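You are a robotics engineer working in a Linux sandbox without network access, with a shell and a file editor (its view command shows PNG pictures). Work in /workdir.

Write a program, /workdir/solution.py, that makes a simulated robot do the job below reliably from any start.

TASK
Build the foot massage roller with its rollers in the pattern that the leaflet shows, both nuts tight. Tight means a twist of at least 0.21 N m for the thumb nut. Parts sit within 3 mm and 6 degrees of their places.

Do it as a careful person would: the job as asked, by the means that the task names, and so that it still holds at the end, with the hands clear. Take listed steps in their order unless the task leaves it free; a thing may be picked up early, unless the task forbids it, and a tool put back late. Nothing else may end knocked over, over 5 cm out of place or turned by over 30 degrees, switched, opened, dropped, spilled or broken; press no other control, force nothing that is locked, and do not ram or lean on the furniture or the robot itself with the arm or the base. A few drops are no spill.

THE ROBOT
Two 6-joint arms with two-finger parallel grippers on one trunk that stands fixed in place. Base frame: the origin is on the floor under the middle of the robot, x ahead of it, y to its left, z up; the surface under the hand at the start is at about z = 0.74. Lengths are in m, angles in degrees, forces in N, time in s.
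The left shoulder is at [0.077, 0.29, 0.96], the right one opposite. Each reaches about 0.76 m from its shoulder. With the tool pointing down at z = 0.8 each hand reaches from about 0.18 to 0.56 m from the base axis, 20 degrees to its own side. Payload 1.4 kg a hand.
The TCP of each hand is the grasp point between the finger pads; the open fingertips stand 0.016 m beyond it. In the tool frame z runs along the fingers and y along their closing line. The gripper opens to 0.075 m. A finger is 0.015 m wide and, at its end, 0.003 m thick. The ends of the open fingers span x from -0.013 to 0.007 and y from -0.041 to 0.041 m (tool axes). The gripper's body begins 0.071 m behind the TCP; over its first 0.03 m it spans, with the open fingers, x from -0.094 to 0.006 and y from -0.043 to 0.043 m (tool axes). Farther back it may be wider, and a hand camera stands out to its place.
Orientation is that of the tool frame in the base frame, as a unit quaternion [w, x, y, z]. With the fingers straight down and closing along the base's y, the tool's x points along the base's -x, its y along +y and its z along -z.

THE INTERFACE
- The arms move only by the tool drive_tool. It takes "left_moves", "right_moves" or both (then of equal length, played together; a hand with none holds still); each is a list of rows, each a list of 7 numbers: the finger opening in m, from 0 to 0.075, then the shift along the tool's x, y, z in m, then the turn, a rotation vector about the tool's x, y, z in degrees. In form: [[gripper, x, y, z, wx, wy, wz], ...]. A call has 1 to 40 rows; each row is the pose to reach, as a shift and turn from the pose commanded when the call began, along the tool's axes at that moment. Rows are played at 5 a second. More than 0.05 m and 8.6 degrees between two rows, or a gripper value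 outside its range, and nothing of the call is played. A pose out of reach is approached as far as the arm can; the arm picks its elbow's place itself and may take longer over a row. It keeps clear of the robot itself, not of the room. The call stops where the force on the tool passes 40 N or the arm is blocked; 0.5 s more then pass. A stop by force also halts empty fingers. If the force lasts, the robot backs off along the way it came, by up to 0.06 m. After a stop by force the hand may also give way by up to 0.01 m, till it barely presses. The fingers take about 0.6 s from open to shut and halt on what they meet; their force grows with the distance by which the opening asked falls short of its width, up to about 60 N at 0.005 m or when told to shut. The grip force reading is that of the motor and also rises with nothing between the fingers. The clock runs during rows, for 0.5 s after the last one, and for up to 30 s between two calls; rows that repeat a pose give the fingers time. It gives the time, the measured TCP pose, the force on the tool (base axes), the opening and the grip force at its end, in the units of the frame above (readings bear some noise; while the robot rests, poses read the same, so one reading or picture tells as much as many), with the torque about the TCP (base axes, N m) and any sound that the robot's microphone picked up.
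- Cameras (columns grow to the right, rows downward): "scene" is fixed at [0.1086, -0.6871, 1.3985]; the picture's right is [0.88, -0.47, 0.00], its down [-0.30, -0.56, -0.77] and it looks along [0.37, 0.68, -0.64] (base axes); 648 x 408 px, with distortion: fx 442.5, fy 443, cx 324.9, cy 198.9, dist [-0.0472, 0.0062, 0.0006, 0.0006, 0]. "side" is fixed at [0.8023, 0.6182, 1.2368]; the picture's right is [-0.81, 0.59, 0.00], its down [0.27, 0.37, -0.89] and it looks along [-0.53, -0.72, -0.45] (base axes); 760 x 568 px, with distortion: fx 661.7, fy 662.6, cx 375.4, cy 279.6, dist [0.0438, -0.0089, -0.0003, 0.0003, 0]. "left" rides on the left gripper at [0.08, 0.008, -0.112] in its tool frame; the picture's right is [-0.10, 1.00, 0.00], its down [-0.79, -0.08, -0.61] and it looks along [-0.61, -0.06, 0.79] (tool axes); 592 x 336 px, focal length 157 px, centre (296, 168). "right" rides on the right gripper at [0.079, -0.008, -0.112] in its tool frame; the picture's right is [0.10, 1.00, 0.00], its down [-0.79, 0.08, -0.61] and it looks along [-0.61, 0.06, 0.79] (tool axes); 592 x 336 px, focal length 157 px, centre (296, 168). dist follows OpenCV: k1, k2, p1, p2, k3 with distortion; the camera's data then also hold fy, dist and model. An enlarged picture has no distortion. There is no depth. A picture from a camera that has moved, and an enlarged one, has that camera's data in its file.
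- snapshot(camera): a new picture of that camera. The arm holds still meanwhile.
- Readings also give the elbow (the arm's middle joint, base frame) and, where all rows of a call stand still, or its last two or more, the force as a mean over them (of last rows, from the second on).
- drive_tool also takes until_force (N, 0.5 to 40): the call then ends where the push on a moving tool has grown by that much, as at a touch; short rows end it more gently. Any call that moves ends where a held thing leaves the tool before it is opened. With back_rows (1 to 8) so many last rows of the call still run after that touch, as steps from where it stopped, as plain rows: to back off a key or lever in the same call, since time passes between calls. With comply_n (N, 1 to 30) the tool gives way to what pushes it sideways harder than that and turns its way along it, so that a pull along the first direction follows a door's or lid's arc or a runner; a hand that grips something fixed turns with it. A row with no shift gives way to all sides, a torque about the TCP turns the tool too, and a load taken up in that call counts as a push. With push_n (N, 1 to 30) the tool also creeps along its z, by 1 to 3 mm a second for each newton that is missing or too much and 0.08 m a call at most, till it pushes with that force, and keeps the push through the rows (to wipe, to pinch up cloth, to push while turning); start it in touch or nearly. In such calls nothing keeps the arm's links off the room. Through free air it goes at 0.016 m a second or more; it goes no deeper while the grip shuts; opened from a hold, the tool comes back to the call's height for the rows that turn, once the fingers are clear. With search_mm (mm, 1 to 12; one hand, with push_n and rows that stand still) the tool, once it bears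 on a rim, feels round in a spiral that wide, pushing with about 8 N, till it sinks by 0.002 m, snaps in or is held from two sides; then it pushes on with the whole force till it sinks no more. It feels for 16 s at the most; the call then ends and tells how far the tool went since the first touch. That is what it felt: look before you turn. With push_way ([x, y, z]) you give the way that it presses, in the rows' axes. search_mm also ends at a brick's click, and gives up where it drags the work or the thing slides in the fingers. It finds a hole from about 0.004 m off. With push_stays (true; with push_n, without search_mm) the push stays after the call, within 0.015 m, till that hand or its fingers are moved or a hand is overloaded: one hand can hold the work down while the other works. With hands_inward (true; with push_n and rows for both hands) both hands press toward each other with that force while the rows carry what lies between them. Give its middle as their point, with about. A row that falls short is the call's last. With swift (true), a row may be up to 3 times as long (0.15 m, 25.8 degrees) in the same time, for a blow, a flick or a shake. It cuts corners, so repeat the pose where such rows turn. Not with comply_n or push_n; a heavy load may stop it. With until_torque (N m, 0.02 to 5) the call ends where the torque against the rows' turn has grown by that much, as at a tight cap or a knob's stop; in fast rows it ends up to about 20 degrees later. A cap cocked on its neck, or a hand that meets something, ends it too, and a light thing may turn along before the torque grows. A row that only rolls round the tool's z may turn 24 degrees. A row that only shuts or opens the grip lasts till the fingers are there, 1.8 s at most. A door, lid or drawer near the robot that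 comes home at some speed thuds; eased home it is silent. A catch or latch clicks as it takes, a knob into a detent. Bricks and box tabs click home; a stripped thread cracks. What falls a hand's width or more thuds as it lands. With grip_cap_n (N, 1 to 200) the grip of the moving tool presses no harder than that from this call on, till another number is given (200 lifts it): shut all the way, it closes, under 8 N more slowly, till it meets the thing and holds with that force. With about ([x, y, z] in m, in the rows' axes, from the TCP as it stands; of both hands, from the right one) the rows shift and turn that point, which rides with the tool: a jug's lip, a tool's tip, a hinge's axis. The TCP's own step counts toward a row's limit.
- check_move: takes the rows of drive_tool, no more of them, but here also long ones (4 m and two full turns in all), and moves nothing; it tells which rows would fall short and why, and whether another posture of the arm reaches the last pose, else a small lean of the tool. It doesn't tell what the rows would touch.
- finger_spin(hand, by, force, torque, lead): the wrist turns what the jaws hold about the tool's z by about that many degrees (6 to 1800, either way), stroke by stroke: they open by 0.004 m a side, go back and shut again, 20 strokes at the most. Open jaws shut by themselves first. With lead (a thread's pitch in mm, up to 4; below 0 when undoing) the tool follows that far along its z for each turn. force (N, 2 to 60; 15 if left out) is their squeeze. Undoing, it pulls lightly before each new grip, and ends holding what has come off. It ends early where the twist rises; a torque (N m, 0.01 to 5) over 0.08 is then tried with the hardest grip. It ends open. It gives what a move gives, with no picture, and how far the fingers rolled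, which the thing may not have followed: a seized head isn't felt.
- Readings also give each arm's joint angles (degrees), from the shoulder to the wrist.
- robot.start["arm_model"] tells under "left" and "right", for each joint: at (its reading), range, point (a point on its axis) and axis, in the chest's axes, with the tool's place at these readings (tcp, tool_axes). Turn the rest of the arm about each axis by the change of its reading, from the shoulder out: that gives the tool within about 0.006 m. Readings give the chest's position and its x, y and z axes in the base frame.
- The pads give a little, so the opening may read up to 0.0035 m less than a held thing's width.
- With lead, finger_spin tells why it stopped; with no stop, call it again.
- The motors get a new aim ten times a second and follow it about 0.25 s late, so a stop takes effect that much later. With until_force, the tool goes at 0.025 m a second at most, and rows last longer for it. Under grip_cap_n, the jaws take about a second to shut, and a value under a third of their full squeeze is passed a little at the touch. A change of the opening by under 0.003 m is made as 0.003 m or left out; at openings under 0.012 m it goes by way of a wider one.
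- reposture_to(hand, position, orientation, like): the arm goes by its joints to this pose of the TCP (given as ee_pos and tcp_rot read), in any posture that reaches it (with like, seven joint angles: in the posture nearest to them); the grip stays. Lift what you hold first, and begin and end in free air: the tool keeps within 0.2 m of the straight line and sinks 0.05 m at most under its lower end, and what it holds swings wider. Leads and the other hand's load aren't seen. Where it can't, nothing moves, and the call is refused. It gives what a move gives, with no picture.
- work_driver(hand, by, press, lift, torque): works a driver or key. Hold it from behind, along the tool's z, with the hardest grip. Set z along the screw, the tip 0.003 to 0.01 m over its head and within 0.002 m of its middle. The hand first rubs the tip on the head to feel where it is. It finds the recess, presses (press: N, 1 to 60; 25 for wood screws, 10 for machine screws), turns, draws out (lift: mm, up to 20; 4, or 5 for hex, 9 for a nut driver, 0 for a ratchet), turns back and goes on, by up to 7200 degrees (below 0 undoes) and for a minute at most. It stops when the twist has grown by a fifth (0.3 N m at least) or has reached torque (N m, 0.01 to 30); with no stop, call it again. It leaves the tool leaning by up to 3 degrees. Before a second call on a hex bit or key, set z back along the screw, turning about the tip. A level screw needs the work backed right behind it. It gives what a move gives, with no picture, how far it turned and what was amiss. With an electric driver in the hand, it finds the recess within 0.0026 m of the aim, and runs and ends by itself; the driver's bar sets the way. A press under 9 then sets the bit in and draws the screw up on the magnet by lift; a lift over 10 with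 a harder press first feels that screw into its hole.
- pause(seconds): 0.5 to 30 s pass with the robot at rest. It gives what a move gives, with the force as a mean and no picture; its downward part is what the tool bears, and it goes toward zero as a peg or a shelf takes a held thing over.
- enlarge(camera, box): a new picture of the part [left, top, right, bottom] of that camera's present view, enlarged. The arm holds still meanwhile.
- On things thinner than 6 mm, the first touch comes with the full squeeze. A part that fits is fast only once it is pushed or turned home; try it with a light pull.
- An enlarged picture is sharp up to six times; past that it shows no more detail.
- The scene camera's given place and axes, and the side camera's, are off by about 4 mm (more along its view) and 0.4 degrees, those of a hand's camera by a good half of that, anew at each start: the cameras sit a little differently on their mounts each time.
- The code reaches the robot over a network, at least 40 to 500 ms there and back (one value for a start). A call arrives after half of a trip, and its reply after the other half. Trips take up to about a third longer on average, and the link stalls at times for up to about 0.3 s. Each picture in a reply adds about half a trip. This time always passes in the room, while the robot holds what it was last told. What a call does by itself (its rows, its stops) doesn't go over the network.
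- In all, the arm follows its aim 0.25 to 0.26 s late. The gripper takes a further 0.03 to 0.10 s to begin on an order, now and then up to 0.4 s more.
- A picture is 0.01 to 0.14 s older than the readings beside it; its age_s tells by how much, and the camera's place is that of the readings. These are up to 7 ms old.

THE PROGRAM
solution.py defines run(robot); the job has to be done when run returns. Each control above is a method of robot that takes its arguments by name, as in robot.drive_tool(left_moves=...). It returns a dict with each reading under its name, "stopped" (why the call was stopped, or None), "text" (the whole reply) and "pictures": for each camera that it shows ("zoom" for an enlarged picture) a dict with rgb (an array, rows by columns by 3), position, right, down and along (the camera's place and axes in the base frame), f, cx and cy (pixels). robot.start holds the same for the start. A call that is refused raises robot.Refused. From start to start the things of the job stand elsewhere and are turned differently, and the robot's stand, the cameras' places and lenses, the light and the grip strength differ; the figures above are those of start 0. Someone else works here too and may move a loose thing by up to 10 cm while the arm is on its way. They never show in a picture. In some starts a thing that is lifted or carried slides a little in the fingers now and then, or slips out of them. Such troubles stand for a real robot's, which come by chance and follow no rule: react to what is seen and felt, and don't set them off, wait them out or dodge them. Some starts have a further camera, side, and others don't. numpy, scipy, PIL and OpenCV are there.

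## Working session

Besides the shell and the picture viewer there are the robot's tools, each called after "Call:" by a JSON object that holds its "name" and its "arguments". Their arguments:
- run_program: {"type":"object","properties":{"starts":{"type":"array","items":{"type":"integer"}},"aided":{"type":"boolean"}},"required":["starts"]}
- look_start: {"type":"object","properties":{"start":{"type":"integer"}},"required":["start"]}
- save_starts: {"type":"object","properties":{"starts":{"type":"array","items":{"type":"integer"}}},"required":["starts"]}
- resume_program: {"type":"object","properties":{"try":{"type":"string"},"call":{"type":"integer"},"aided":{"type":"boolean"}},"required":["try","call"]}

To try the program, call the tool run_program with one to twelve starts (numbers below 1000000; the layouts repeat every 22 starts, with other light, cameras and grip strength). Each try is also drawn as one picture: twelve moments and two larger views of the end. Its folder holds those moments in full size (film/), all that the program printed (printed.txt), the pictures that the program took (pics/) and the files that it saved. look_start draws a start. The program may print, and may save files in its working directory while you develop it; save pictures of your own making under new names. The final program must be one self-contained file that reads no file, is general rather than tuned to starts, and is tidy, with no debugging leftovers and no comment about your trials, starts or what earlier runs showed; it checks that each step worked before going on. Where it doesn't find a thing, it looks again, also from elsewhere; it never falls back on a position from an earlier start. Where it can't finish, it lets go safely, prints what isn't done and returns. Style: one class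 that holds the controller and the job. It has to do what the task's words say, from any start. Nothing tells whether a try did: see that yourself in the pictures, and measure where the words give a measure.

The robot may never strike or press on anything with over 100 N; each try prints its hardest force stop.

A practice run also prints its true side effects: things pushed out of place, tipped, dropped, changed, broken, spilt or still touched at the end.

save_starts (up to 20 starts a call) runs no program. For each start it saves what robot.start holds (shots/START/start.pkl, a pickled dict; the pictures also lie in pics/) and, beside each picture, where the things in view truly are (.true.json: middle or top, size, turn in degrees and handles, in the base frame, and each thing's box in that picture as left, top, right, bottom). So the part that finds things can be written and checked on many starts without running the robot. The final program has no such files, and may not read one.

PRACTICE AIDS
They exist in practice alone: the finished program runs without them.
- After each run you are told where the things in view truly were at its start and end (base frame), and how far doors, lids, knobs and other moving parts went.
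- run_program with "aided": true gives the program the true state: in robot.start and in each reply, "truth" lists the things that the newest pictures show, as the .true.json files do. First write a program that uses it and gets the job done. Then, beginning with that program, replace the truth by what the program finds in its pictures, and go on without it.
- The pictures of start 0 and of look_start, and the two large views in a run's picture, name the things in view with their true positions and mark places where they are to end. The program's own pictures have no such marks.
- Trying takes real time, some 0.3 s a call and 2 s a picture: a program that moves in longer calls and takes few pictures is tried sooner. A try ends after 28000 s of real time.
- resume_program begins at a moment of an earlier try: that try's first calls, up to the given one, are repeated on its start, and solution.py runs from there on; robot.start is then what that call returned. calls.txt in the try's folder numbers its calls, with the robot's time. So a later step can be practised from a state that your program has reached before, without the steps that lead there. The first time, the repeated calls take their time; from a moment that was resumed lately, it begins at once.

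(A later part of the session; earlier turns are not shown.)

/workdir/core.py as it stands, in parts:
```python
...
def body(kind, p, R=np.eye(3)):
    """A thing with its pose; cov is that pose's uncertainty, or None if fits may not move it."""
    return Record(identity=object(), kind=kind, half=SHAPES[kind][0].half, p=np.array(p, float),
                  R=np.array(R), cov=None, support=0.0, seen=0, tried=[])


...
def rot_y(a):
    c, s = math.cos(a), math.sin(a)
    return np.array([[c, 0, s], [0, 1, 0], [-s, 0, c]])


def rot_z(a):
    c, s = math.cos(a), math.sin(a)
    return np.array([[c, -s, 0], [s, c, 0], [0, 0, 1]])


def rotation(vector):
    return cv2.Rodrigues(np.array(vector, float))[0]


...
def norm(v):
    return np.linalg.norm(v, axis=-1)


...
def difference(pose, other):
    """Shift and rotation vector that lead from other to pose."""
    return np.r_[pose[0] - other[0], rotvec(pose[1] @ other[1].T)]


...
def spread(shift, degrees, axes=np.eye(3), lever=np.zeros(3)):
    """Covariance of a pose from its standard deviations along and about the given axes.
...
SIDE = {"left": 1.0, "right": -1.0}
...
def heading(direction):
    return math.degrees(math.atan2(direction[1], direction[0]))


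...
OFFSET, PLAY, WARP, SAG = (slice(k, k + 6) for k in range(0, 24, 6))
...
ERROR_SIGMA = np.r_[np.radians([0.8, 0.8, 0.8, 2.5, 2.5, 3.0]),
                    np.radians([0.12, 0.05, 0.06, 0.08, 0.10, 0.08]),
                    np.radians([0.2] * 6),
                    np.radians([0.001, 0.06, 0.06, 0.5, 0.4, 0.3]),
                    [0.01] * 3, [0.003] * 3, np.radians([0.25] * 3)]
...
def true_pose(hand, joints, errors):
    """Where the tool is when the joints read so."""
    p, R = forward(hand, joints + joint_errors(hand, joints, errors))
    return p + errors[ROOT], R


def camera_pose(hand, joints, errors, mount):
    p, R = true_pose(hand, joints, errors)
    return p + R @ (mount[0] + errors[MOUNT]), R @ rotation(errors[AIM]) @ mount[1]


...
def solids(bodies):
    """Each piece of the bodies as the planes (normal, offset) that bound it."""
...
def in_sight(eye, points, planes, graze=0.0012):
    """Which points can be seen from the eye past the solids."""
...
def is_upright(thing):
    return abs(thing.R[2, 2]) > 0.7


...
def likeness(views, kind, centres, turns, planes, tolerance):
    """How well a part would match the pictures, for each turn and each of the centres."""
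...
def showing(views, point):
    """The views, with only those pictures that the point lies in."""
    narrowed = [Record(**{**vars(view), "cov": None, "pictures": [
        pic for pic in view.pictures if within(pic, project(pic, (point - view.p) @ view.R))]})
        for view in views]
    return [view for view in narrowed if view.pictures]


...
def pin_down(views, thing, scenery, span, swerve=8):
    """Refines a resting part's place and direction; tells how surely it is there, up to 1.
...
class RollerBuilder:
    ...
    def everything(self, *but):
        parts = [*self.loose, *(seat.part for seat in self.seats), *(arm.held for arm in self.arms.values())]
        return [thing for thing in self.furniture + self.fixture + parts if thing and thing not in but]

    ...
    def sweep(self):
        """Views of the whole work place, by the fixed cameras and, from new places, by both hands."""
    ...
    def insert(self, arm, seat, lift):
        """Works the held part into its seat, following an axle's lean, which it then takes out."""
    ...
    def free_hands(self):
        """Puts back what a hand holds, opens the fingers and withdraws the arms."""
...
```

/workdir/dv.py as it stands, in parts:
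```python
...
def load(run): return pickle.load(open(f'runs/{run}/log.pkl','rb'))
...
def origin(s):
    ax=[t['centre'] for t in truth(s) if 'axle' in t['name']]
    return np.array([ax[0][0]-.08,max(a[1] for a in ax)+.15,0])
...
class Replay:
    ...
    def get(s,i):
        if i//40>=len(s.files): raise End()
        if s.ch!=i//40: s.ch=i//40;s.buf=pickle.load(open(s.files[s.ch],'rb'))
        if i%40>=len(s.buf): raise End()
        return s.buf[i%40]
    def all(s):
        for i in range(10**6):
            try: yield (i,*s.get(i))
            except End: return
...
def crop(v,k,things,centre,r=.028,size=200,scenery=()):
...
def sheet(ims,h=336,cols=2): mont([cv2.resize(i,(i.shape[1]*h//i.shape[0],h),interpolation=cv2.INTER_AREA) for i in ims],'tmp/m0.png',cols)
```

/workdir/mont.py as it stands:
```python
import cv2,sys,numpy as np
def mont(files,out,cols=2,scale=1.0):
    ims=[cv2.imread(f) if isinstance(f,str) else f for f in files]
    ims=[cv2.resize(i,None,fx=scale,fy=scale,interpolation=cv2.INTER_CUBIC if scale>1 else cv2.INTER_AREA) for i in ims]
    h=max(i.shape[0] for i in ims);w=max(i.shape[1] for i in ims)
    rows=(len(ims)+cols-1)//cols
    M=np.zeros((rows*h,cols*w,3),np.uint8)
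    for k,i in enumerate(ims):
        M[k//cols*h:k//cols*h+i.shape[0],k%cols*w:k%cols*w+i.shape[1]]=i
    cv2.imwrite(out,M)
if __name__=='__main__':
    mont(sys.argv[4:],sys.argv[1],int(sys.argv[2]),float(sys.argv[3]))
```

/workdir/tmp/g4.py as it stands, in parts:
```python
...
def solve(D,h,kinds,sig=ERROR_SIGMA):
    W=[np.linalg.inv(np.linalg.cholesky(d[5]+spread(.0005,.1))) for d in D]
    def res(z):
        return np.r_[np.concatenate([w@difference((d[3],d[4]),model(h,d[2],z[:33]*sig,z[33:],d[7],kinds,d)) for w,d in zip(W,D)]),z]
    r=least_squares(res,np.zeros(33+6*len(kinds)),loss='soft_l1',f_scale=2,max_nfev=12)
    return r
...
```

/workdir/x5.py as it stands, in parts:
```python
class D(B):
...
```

View /workdir/tmp/m0.png

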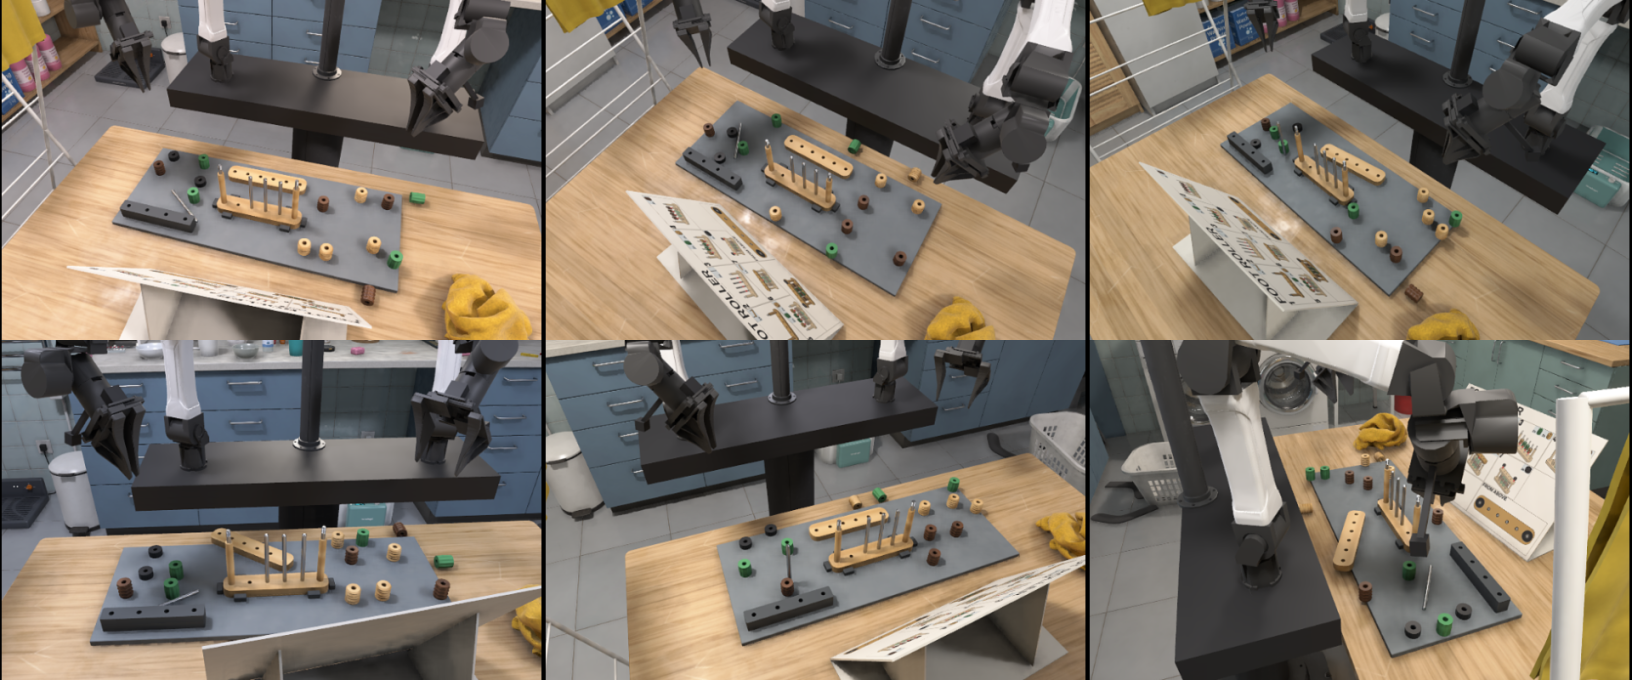

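```bash
cd /workdir && cat > tmp/h5.py <<'E'
from dv import *
import zlib
np.set_printoptions(precision=3)
for s in (66,67,69,70,71,74,80):
    run=f'033_start{s}';S=pickle.load(open(f'runs/{run}/states.pkl','rb'));R=Replay(run);T={}
    for i,n,k,r in R.all():
        for t in r.get('truth') or []:
            if 'axle' in t['name'] and i>200 and abs(t['centre'][2]-.817)>.0015: T[tuple(np.round(t['centre'],2))]=(i,t['centre'],t.get('yaw'),t.get('tilt'))
    print(s,list(T.values()))
    last=None
    for k in S:
        d=pickle.loads(zlib.decompress(S[k]))
        for t in d['loose']:
            if t.kind=='axle' and not is_upright(t) and (last is None or norm(t.p-last)>1e-4): print('   ',k,t.p,round(heading(t.R[:,2])),round(t.support,2));last=t.p
E
./py tmp/h5.py; for s in 66 80; do awk '/MARK 3/{f=1} f' runs/033_start$s/notes.txt | grep -v "nochoice\|MARK\| reg\|part axle" | cut -c1-130 | head -16; done
```

```text
66 [(453, [0.476, -0.252, 0.756], -37.0, 90), (203, [0.45, -0.087, 0.837], -61.0, 0), (204, [0.451, -0.087, 0.831], -61.0, 0), (205, [0.45, -0.088, 0.823], -61.0, 0)]
    151 [ 0.646 -0.161  0.744] 92 0.78
    266 [ 0.64  -0.156  0.744] 92 0.73
    314 [0.642 0.064 0.744] 95 0.48
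    360 [0.642 0.064 0.744] 94 0.49
    452 [0.642 0.064 0.744] 94 0.47
67 [(202, [0.402, -0.034, 0.858], -87.0, 1), (446, [0.366, -0.249, 0.756], -59.0, 90), (229, [0.4, -0.037, 0.838], -86.0, 1), (230, [0.399, -0.037, 0.83], -86.0, 0), (231, [0.399, -0.037, 0.823], -86.0, 0)]
    198 [0.604 0.148 0.744] 80 0.67
    284 [0.604 0.149 0.744] 80 0.48
    331 [0.604 0.156 0.744] 80 0.52
    370 [ 0.423 -0.039  0.756] 91 0.6
    408 [ 0.423 -0.039  0.756] 92 0.6
    446 [ 0.423 -0.039  0.756] 93 0.58
69 [(206, [0.53, -0.22, 0.814], -90.0, 0), (207, [0.531, -0.22, 0.865], -90.0, 0), (208, [0.46, -0.221, 0.866], -90.0, 0), (423, [0.46, -0.221, 0.814], -90.0, 0)]
    268 [0.603 0.1   0.744] 95 0.57
    309 [ 0.556 -0.305  0.744] 90 0.89
    385 [ 0.556 -0.305  0.744] 90 0.84
    423 [ 0.556 -0.303  0.744] 90 0.89
70 [(218, [0.4, 0.013, 0.837], -86.0, 0), (466, [0.411, -0.168, 0.814], -90.0, 0), (219, [0.4, 0.012, 0.822], -86.0, 0)]
    189 [ 0.586 -0.112  0.744] 96 0.63
    327 [ 0.582 -0.12   0.744] 97 0.55
    373 [0.56  0.056 0.744] 98 0.55
    465 [0.56  0.056 0.744] 98 0.48
71 [(482, [0.433, -0.324, 0.756], 30.0, 90), (224, [0.4, -0.137, 0.842], -63.0, 0), (225, [0.399, -0.137, 0.83], -63.0, 0), (227, [0.399, -0.137, 0.823], -63.0, 0)]
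    155 [ 0.556 -0.082  0.744] 95 0.68
    288 [ 0.557 -0.079  0.744] 95 0.58
    341 [ 0.583 -0.182  0.744] 97 0.72
    389 [ 0.587 -0.164  0.744] 98 0.47
    435 [ 0.587 -0.164  0.744] 98 0.46
74 [(210, [0.63, -0.12, 0.814], -90.0, 0), (461, [0.562, -0.17, 0.814], -90.0, 0), (211, [0.631, -0.12, 0.862], -90.0, 0), (241, [0.55, 0.012, 0.837], -80.0, 0), (242, [0.551, 0.013, 0.831], -80.0, 0), (243, [0.549, 0.012, 0.825], -80.0, 0)]
    211 [0.669 0.226 0.744] 89 0.81
    293 [0.669 0.226 0.744] 89 0.74
    335 [0.669 0.226 0.744] 89 0.79
    419 [0.669 0.226 0.744] 89 0.78
    461 [0.669 0.226 0.744] 89 0.79
80 [(529, [0.373, -0.329, 0.756], -33.0, 90), (209, [0.4, -0.103, 0.836], -58.0, 0), (224, [0.48, -0.414, 0.814], -90.0, 0), (210, [0.399, -0.103, 0.824], -58.0, 0), (225, [0.479, -0.414, 0.862], -90.0, 0), (229, [0.402, -0.14, 0.852], -59.0, 1), (302, [0.4, -0.138, 0.836], -57.0, 0), (294, [0.4, -0.138, 0.834], -57.0, 0), (288, [0.402, -0.134, 0.832], -58.0, 1), (303, [0.4, -0.138, 0.825], -57.0, 0)]
    176 [ 0.619 -0.262  0.744] 100 0.81
    360 [ 0.615 -0.26   0.744] 100 0.62
    402 [ 0.616 -0.26   0.744] 100 0.46
    444 [ 0.616 -0.26   0.744] 100 0.56
    528 [ 0.616 -0.26   0.744] 101 0.53
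213 t288 choose 3 axle LYING [ 0.19 -0.09 -0.03] right (70, 0.016, 0) 6.02 3.68 0.00 10
216 t296 pick 0.39 12.90 
216 t296 SETBACK the axle is no longer where it was
259 t350 stock True 16 16
259 t350 choose 3 axle LYING [ 0.19 -0.09 -0.03] right (60, 0.016, 0) 6.38 3.37 0.00 10
265 t364  settle 9.04 2 1.17
266 t365 pick 0.56 0.00 
266 t365 SETBACK the axle is not between the fingers
311 t421 stock True 16 16
311 t421 choose 3 axle LYING [ 0.19  0.14 -0.03] left (70, 0.016, 0) 7.18 3.73 0.00 -31
314 t451 pick 0.41 12.60 
314 t451 SETBACK the axle is no longer where it was
357 t505 stock True 16 16
357 t505 choose 3 axle LYING [ 0.19  0.14 -0.03] left (80, 0.016, 0) 7.14 4.44 0.00 -41
360 t515 pick 0.39 12.60 
360 t515 SETBACK the axle is no longer where it was
310 t348 choose 3 axle LYING [ 0.22 -0.14 -0.03] right (60, 0.016, 0) 6.23 3.68 0.00 1
313 t354 pick 0.37 12.70 
313 t354 SETBACK the axle is no longer where it was
352 t401 stock True 16 16
352 t401 choose 3 axle LYING [ 0.22 -0.14 -0.03] right (70, 0.016, 0) 5.80 4.20 0.00 -9
359 t414 NOTE relax True
360 t416 pick 0.52 12.70 
360 t416 SETBACK something is in the right hand's way
399 t463 stock True 16 16
399 t463 choose 3 axle LYING [ 0.21 -0.14 -0.03] right (60, 0.016, 0) 6.16 3.68 0.00 1
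402 t469 pick 0.38 12.70 
402 t469 SETBACK the axle is no longer where it was
441 t517 stock True 16 16
441 t517 choose 3 axle LYING [ 0.21 -0.14 -0.03] right (70, 0.016, 0) 5.74 4.20 0.00 -9
444 t524 pick 0.42 12.70 
444 t524 SETBACK the axle is no longer where it was
```

```bash
cd /workdir && cat tmp/r2.py | head -20; cat > tmp/h6.py <<'E'
from dv import *
sys.path.insert(0,'tmp');from q1 import at
for s in map(int,sys.argv[1:]):
    RUN=f'033_start{s}';c=[int(l.split()[0]) for l in open(f'runs/{RUN}/notes.txt') if 'MARK setback' in l][1]
    b=at(RUN,c);b.free_hands();V=b.sweep()
    for v in V:
        for p in v.pictures: p.fields={};p.rgb=cv2.imencode('.png',p.rgb)[1]
    b.robot=None;b.reading={k:v for k,v in b.reading.items() if k!='pictures'}
    pickle.dump((b,V),open(f'tmp/A{s}.pkl','wb'));print(s,c,len(V))
E
(./py tmp/h6.py 66 67 69 &) ; ./py tmp/h6.py 70 71 74 80; cat > tmp/h7.py <<'E'
from dv import *
TR={66:([0.476,-0.252,0.756],-37,90),67:([0.366,-0.249,0.756],-59,90),69:([0.46,-0.221,0.814],0,0),70:([0.411,-0.168,0.814],0,0),71:([0.433,-0.324,0.756],30,90),74:([0.562,-0.17,0.814],0,0),80:([0.373,-0.329,0.756],-33,90)}
def loadA(s):
    b,V=pickle.load(open(f'tmp/A{s}.pkl','rb'))
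    for v in V:
        for p in v.pictures: p.rgb=cv2.imdecode(p.rgb,1)
    c,y,t=TR[s];F=b.frame
    return b,V,body('axle',F.R@(c-origin(s))+F.p*[1,1,0],F.R@rot_z(math.radians(y+90))@rot_y(math.pi/2) if t else np.eye(3))
if __name__=='__main__':
  ims=[]
  for s in TR:
    b,V,t=loadA(s);sc=[x for x in b.everything() if x.kind!='axle' or is_upright(x)];pl=solids(sc)
    r=pin_down(V,t,sc,.004,2)
    print(s,round(r,2),round(t.support,2),[round(likeness(V,'axle',t.p[None],[t.R],pl,tol).item(),2) for tol in (.001,.002,.004,.008)])
    C=[c for v in showing(V,t.p) for c in [crop(v,0,[t],t.p,.075,220,sc)] if c is not None and in_sight(v.p,t.p[None],v.blockers)[0]]
    ims+=[C[int(k)] for k in np.linspace(0,len(C)-1,6)]
  sheet(ims,220,6)
E
./py tmp/h7.py
```

```text
from dv import *
exec(open('harness.py').read())
ts=None
def loadV(run):
    s,rd,views=pickle.load(open(f'tmp/V{run}.pkl','rb'));import __main__;__main__.ts=None;b=restore(RollerBuilder,Record(start=rd),s);vars(b).pop("take_stock",0);return b,views
if __name__=='__main__':
  for run in sys.argv[1:]:
    b,views=loadV(run);out=[]
    for t in b.loose:
        p=t.p.copy();s=pin_down(views,t,b.everything(t),.001);out.append(f'{s:.2f} {t.support:.2f} {(t.p-p)[:2]*1e3}')
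    print(run,*out,sep=' | ')
  ims=[crop(v,k,[t],t.p,.075,170,b.everything(t)) for v in views for k in range(len(v.pictures))]
  sheet([i for i in ims if i is not None],170,6)
66 216 18
67 242 17
69 268 17
70 230 18
71 236 18
74 250 18
80 313 17
66 0.5 0.6 [0.39, 0.41, 0.41, 0.28]
67 0.49 0.55 [0.43, 0.44, 0.43, 0.33]
69 0.73 0.87 [0.58, 0.57, 0.54, 0.39]
70 0.76 0.9 [0.62, 0.61, 0.6, 0.48]
71 0.52 0.61 [0.42, 0.42, 0.44, 0.35]
74 0.69 0.8 [0.59, 0.6, 0.56, 0.43]
80 0.51 0.54 [0.48, 0.48, 0.56, 0.46]
```

View /workdir/tmp/m0.png

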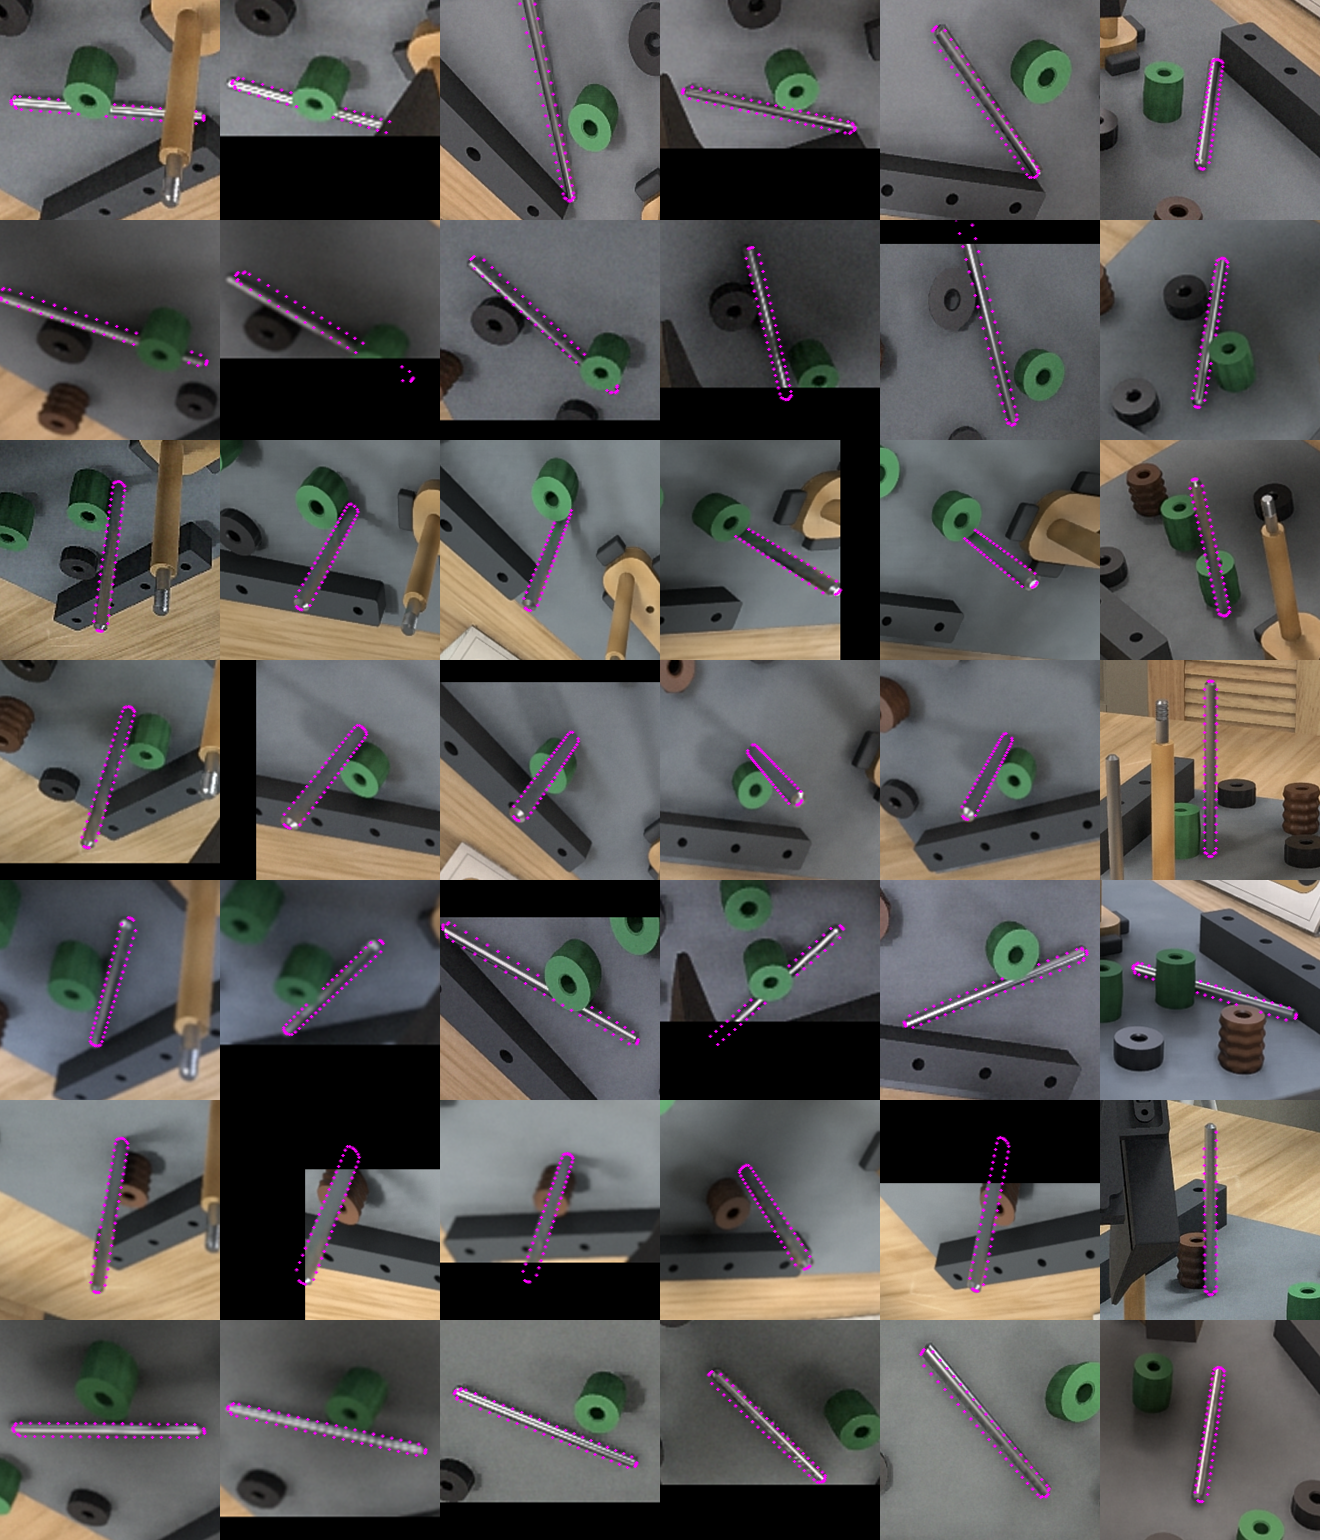

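```bash
cd /workdir && cat > tmp/h8.py <<'E'
from dv import *
O=np.array([.47,0,.77])
def cam(h,q,e,m):
    p,R=camera_pose(h,q,e[:33],m);T=rotation(e[33:36]);return O+T@(p-O)+e[36:39],T@R
def go(D,h,tilt,d0,d1,corr,warp=1):
    S=np.r_[ERROR_SIGMA,[math.radians(tilt)]*3,[d0]*3];S[WARP]*=warp;e=0*S;C=np.diag(S**2);last=np.zeros(6);LL=[];E=[]
    e[27:33]=D[0][9][27:33];C[27:30,27:30]=np.eye(3)*.0005**2
    for d in D:
        q=d[2];mv=np.abs(q-last)
        if mv.max()<.003: continue
        last=q;keep=np.ones(39);keep[PLAY],keep[WARP],keep[36:]=np.exp(-mv/.01),np.exp(-mv/.5),np.exp(-norm(mv)/corr)
        S[36:]=d0+d1*max(-35-math.degrees(q[2]),0)
        e=e*keep;C=C*np.outer(keep,keep)+np.diag((1-keep**2)*S**2)
        P=cam(h,q,e,d[7]);J=np.array([difference(cam(h,q,e+n,d[7]),P) for n in 1e-5*np.eye(39)]).T/1e-5
        N=2*d[5]+spread(.00015,.015);V=J@C@J.T+N;r=difference(d[3:5],P);chi=r@np.linalg.solve(V,r)
        LL.append(np.linalg.slogdet(V*1e6)[1]/2+6*np.log(1+chi/6))
        lever=true_pose(h,q,e[:33])[0]-P[0];A=np.c_[np.eye(3),np.cross(np.eye(3),lever).T]
        if np.trace(A@d[5]@A.T)<.001**2 and len(LL)>8: E.append(norm(A@r))
        V=V+N*max(chi/20-1,0);K=C@J.T@np.linalg.inv(V);e=e+K@r;C=C-K@V@K.T
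    return np.mean(LL[1:]),np.mean(E)*1e3,np.max(E)*1e3
sets=[(f,h) for f in ['tmp/J033_start50.pkl']+sorted(set(glob.glob('tmp/J03*.pkl'))-{'tmp/J033_start50.pkl'})[:8] for h in SIDE]
DD=[([d for d in pickle.load(open(f,'rb')) if d[1]==h],h) for f,h in sets]
for a in eval(sys.argv[1]):
    r=np.array([go(D,h,*a) for D,h in DD]);print(a,r[0],r[1:].mean(0))
E
ls tmp/J0*; (./py tmp/h8.py "[(0,0,0,1),(.6,0,0,1),(.6,.0005,0,1),(.6,.001,0,1),(.6,.0005,0,1,.5)]" > tmp/o1.txt 2>&1 &); ./py tmp/h8.py "[(.6,.0005,.0001,1),(.6,.0005,.0002,1),(.6,.0005,.0002,.3),(.6,.0005,.0004,1),(.6,.0005,.0002,1,.5)]"; sleep 5; cat tmp/o1.txt
```

```text
tmp/J031_start26.pkl
tmp/J032_start54.pkl
tmp/J032_start57.pkl
tmp/J032_start60.pkl
tmp/J033_start46.pkl
tmp/J033_start50.pkl
tmp/J033_start59.pkl
tmp/J033_start66.pkl
tmp/J033_start73.pkl
tmp/J033_start77.pkl
(0.6, 0.0005, 0.0001, 1) [11.33  3.54 14.51] [8.71 1.44 3.4 ]
(0.6, 0.0005, 0.0002, 1) [11.18  3.59 15.16] [8.79 1.45 3.48]
(0.6, 0.0005, 0.0002, 0.3) [11.09  3.6  14.85] [8.86 1.45 3.48]
(0.6, 0.0005, 0.0004, 1) [11.15  3.65 15.79] [8.96 1.47 3.6 ]
(0.6, 0.0005, 0.0002, 1, 0.5) [10.92  3.51 14.74] [8.33 1.41 3.35]
(0, 0, 0, 1) [12.02  3.58 13.72] [9.18 1.6  3.82]
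(0.6, 0, 0, 1) [11.89  3.57 14.04] [8.71 1.45 3.37]
(0.6, 0.0005, 0, 1) [11.69  3.53 13.88] [8.65 1.43 3.32]
(0.6, 0.001, 0, 1) [11.39  3.42 13.56] [8.69 1.41 3.29]
(0.6, 0.0005, 0, 1, 0.5) [11.52  3.4  13.21] [8.15 1.38 3.19]
```

```bash
cd /workdir && cat tmp/p4.py; ls tmp/V0*; cat st.py
```

```text
from tmp.r2 import *
import core,builtins
LOG=[]
class K(RollerBuilder):
    def joints(b,h): return b.arms[h].command
    def opening(b,arm): return 2*arm.held.half[0] if arm.held else arm.gap
    def play(b,arm,path,**k):
        arm.command=path[-1];b.rows+=len(path)
        if arm.held: arm.held.p,arm.held.R=compose(b.tool(arm),arm.grip)
    def travel(b,arm,goal):
        path=[arm.command,*b.route(arm,goal)];pts=gripper_shape(round(max(b.opening(arm),arm.gap)*1000))[1]
        if arm.held: pts=np.r_[pts,arm.grip[0]+surface(arm.held.kind)@arm.grip[1].T]
        sh=patches(pts);P=[true_pose(arm.hand,j,arm.errors) for j in [path[0],*joint_path(arm.hand,path,.015,5)]];pl=np.array([p[:2] for p,_ in P]);b.H.append(max(p[2] for p,_ in P))
        for name,S in(('',solids(b.everything(arm.held))),('ARM',b.limb(b.other(arm)))):
            room=np.array([clearance(sh,p,S,.035) for p in P]);need=np.minimum(.035,np.minimum(*[room[k]-.003+norm(pl-pl[k]) for k in(0,-1)]));k=(room-need).argmin()
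            if (room-need)[k]<-.008: b.out.append(f'{b.what}{arm.hand[0]}{name}:{room[k]*1e3:.0f}/{need[k]*1e3:.0f}')
        L=min(distances(np.concatenate([np.linspace(a,c,6) for a,c in zip(q[1:5],q[2:6])]),b.limb(b.other(arm))).min() for q in [chain(arm.hand,j)[0] for j in path])
        if L<.05: b.out.append(f'{b.what}LINK{L*1e3:.0f}')
        b.play(arm,path)
    def view(b,*a,**k): return Record(trusted=True)
    def register(b,v): return v
    def pick(b,thing,hold):
        arm=hold.arm;arm.gap=hold.gap;b.what='pick'+thing.kind[:2]
        b.hover(arm,hold.pose,HOVER);arm.held=thing;arm.grip=compose(invert(hold.pose),pose_of(thing));arm.gap=0;b.loose.remove(thing)
    def deliver(b,arm,seat,pose,lift=0):
        b.what='put'+seat.kind[:2];b.hover(arm,pose,seat.approach);arm.gap=2*seat.half[0]+.008;arm.held=None
        if not seat.entry: b.loose.append(body(seat.kind,seat.p,seat.R))
for run in sys.argv[1:]:
    S=pickle.load(open(f'runs/{run}/states.pkl','rb'));b=restore(K,Record(start=dict(time_s=0,left_ee_pos=0)),S[min(S)]);b.sweeps=0;b.out=[];b.H=[];b.rows=0;t0=time.process_time()
    for k in range(3):
        b.what=f'sw{k}'
        try: b.sweep()
        except Setback as e: b.out.append(str(e))
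    b.rows=0;b.H=[];t0=time.process_time()
    for seat in b.seats:
        if not b.bring([seat]): b.out.append('nochoice')
        seat.part=body(seat.kind,seat.p,seat.R)
    print(run[-2:],b.frame.p[:2],b.rows,np.percentile(b.H,[50,90,100]),round(time.process_time()-t0),*b.out,flush=True)
tmp/V0.pkl
tmp/V029_start23.pkl
tmp/V029_start26.pkl
tmp/V029_start28.pkl
tmp/V029_start30.pkl
tmp/V029_start32.pkl
tmp/V029_start33.pkl
tmp/V029_start37.pkl
tmp/V029_start40.pkl
tmp/V029_start41.pkl
tmp/V032_start46.pkl
tmp/V032_start50.pkl
tmp/V032_start53.pkl
tmp/V032_start54.pkl
tmp/V032_start56.pkl
tmp/V032_start57.pkl
tmp/V032_start59.pkl
tmp/V032_start60.pkl
tmp/V032_start64.pkl
tmp/V032_start65.pkl
import sys,re,glob
import numpy as np
def vec(s): return np.array([float(x) for x in s.split()])
for f in sorted(glob.glob(f'runs/{sys.argv[1]}*/notes.txt')):
    L=open(f).read().split('\n');out=[];cur=None;extra=[];t0=0
    for l in L:
        m=re.match(r'(\d+) t(\d+) +(\S+) ?(.*)',l)
        if not m:
            continue
        n,t,k,r=int(m[1]),int(m[2]),m[3],m[4]
        if k=='choose':
            w=r.split();cur=[w[0]+('L' if 'LYING' in r else '')+':'];out.append(cur)
        elif k=='seen':
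            v=vec(re.findall(r'\[([-\d. e]+)\]',r)[0]);s=float(r.split()[-1]);cur.append('s')
            if np.linalg.norm(v[:3])>7 or np.linalg.norm(v[3:])>5 or s<.65: extra.append(f'{n} seen {v} {s}')
        elif k=='lower': cur.append('.pwW'[r.count('pushed')] if 'True' in r else 'X')
        elif k in('SETBACK','twist','leans','stroke','NOTE') or (k=='stock' and 'False' in r) or (k=='MARK' and 'DONE' in r): extra.append(f'{n} t{t} {k} {r}')
        elif k=='pick' and float(r.split()[0])<.55: extra.append(f'{n} pick {r[:10]}')
        elif k=='empty' and float(r.split()[0])>.33: extra.append(f'{n} empty {r}')
        elif k=='part' and 'True' in r and float(r.split()[2])<.53: extra.append(f'{n} part {r[:28]}')
    print('==',f.split('/')[1],' '.join(''.join(c) for c in out));print('   '+' | '.join(extra))
```

```bash
cd /workdir && for r in 029 030 031 032 033; do python3 st.py $r | grep "^==" | grep -o " 1[78]L\?:[a-zA-Z.]*" | cut -d: -f2; done | sort | uniq -c | sort -rn; grep -h "lower 2.50" runs/03[23]*/notes.txt | sed 's/.*off//; s/lag.*//' | tr '\n' ' ' | cut -c1-1200
```

```text
     37 ssXs
      1 ssssXsssss.sssss.sssss.sssss.sssss.sssss.sssss.s
      1 sss.sss.sssss.sss.sssss.sssss.s
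      1 ssXsssssXs
      1 ssXssssXs
      1 ssXssX
      1 ss.sssss.sssss.sssss.sssss.sssss.sssss.sssss.s
      1 ss.ss.sssss.sssss.sssss.sssss.sssss.sssss.s
 [-0.85 -0.02  8.04]   [-0.41 -0.58 -0.54]   [0.75 0.49 4.36]   [-37.12 -62.51 -23.79]   [ -62.61 -105.28  -55.92]   [-48.14 -94.9  -59.62]   [-50.5  -87.11 -32.69]   [ -61.01 -104.57  -46.94]   [-43.37 -89.53 -41.38]   [-0.34 -1.26 -1.27]   [-1.4  -0.94  2.25]   [-45.82 -87.72 -28.87]   [-51.89 -92.83 -66.67]   [-56.29 -99.85 -41.33]   [-45.23 -86.42 -38.53]   [ -53.39 -102.05  -39.96]   [-41.62 -79.78 -15.02]   [ 1.82 -0.17  2.98]   [-0.67 -0.35  2.87]   [-3.42  0.2   3.97]   [-0.81 -1.02 -0.18]   [0.65 1.04 1.98]   [ 0.24  0.77 -2.55]   [ 2.34 -0.13  8.35]   [10.74 -0.78 15.03]   [-2.72  0.68  1.35]   [ -9.6  -15.99  -6.62]   [ -7.05  -2.25 -11.54]   [-8.65 -1.59 -3.39]   [-17.33  -2.39   0.35]   [-6.44 -1.4   1.74]   [-6.41 -0.15  3.08]   [-2.55 -1.96  7.63]   [-0.17  1.1   7.48]   [ 2.04  2.07 10.45]   [ 0.58 -0.59  7.65]   [ 2.66  2.06 10.84]   [-0.08 -0.47  8.86]   [-0.61  0.6   6.97]   [-0.26 -0.95  6.86]   [-0.14 -1.39  8.54]   [0.22 0.1  7.36]   [ 1.4  -0.04  6.68]   [0.24 0.71 6.71]   [-0.03 -0.43  7.7 ]   [0.9  0.03 8.81]   [ 0.65 -1.25  8.35]   [-0.73 -0.27  6.56]   [ 2.89 -0.11  9.72]   [0.25 0.15 7.95]   [-1.22  1.61  6.66]   [ 3.53  0.2  10.29]   [ 1.55 -0.    8.51]
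```

```bash
cd /workdir && ls && wc -l src/*.py && cat build.sh mk.sh rs.sh && cat x3.py x4.py x5.py
```

```text
__pycache__
build.sh
core.py
dev.py
dv.py
e1.py
e2.py
e3.py
harness.py
lib.py
mk.sh
mont.py
pics
py
rs.sh
runs
shots
solution.py
spy.py
src
st.py
start0
tmp
x1.py
x2.py
x3.py
x4.py
x5.py
x6.py
x7.py
x8.py
x9.py
  482 src/a_geometry.py
  275 src/b_vision.py
  204 src/c_finding.py
  329 src/d_control.py
   43 src/e_job.py
   78 src/f_survey.py
  384 src/g_hands.py
 1795 total
#!/bin/bash
cd /workdir; cat src/[a-z]_*.py > core.py
#!/bin/bash
cd /workdir; ./build.sh; cat core.py harness.py spy.py $1 > solution.py; python3 -m py_compile solution.py
#!/bin/bash
# rs.sh experiment run call
cd /workdir; ./mk.sh $1; python3 -c "
import pickle,base64
print('STATE =',base64.b64encode(pickle.load(open('runs/$2/states.pkl','rb'))[$3]))" >> solution.py
def main(robot):
    import resource
    if round(robot.start['left_ee_pos'][0] * 1e4) % 3 == 0: robot.start['pictures'].pop('side', None)
    b = B(robot); b.build()
    note(b, 'NOTE rss', resource.getrusage(0).ru_maxrss // 1024)
    if b.seats and all(s.part for s in b.seats): mark(b, 'DONE')
def upgrade(b):
    b.table = b.furniture[0]
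    for a in b.arms.values():
        if len(a.errors) == 27:
            keep = np.r_[0:12, 18:33]; e = np.zeros(33); c = np.diag(ERROR_SIGMA ** 2); e[keep] = a.errors; c[np.ix_(keep, keep)] = a.cov; a.errors, a.cov = e, c
    for s in b.seats:
        if s.axle: s.p = np.r_[s.axle.p[:2], s.p[2]]; s.R = s.axle.R
def main(robot):
    b = restore(B, robot); upgrade(b)
    todo = [s for s in b.seats if not s.part]
    if todo[0].kind == 'rail':
        b.free_hands(); b.reseat_rollers(b.sweep()); todo = todo[:2]
    else: todo = todo[:2]
    for s in todo: b.mount(s)
    b.withdraw()
class D(B):
    def deliver(b, arm, seat, pose, lift=0.0):
        k = b.seats.index(seat) if seat in b.seats else -1
        if k in b.drops:
            b.drops.remove(k); note(b, 'NOTE drop', k)
            if k < 4:
                p, R = b.tool(arm); b.glide(arm, (p + [-.07, 0, 0], R))
            b.squeeze(arm, 2 * seat.half[0] + .01); b.squeeze(arm, 0)
        super().deliver(arm, seat, pose, lift)
def main(robot):
    h = round(robot.start['left_ee_pos'][0] * 1e4)
    if h % 3 == 0: robot.start['pictures'].pop('side', None)
    b = D(robot); b.drops = [] if h in CLEAN else [[1, 17], [3, 13], [6, 16], [], [2, 18], []][h // 3 % 6]
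    b.build()
    if b.seats and all(s.part for s in b.seats): mark(b, 'DONE')
CLEAN = (3122, 3025, 3166)
```

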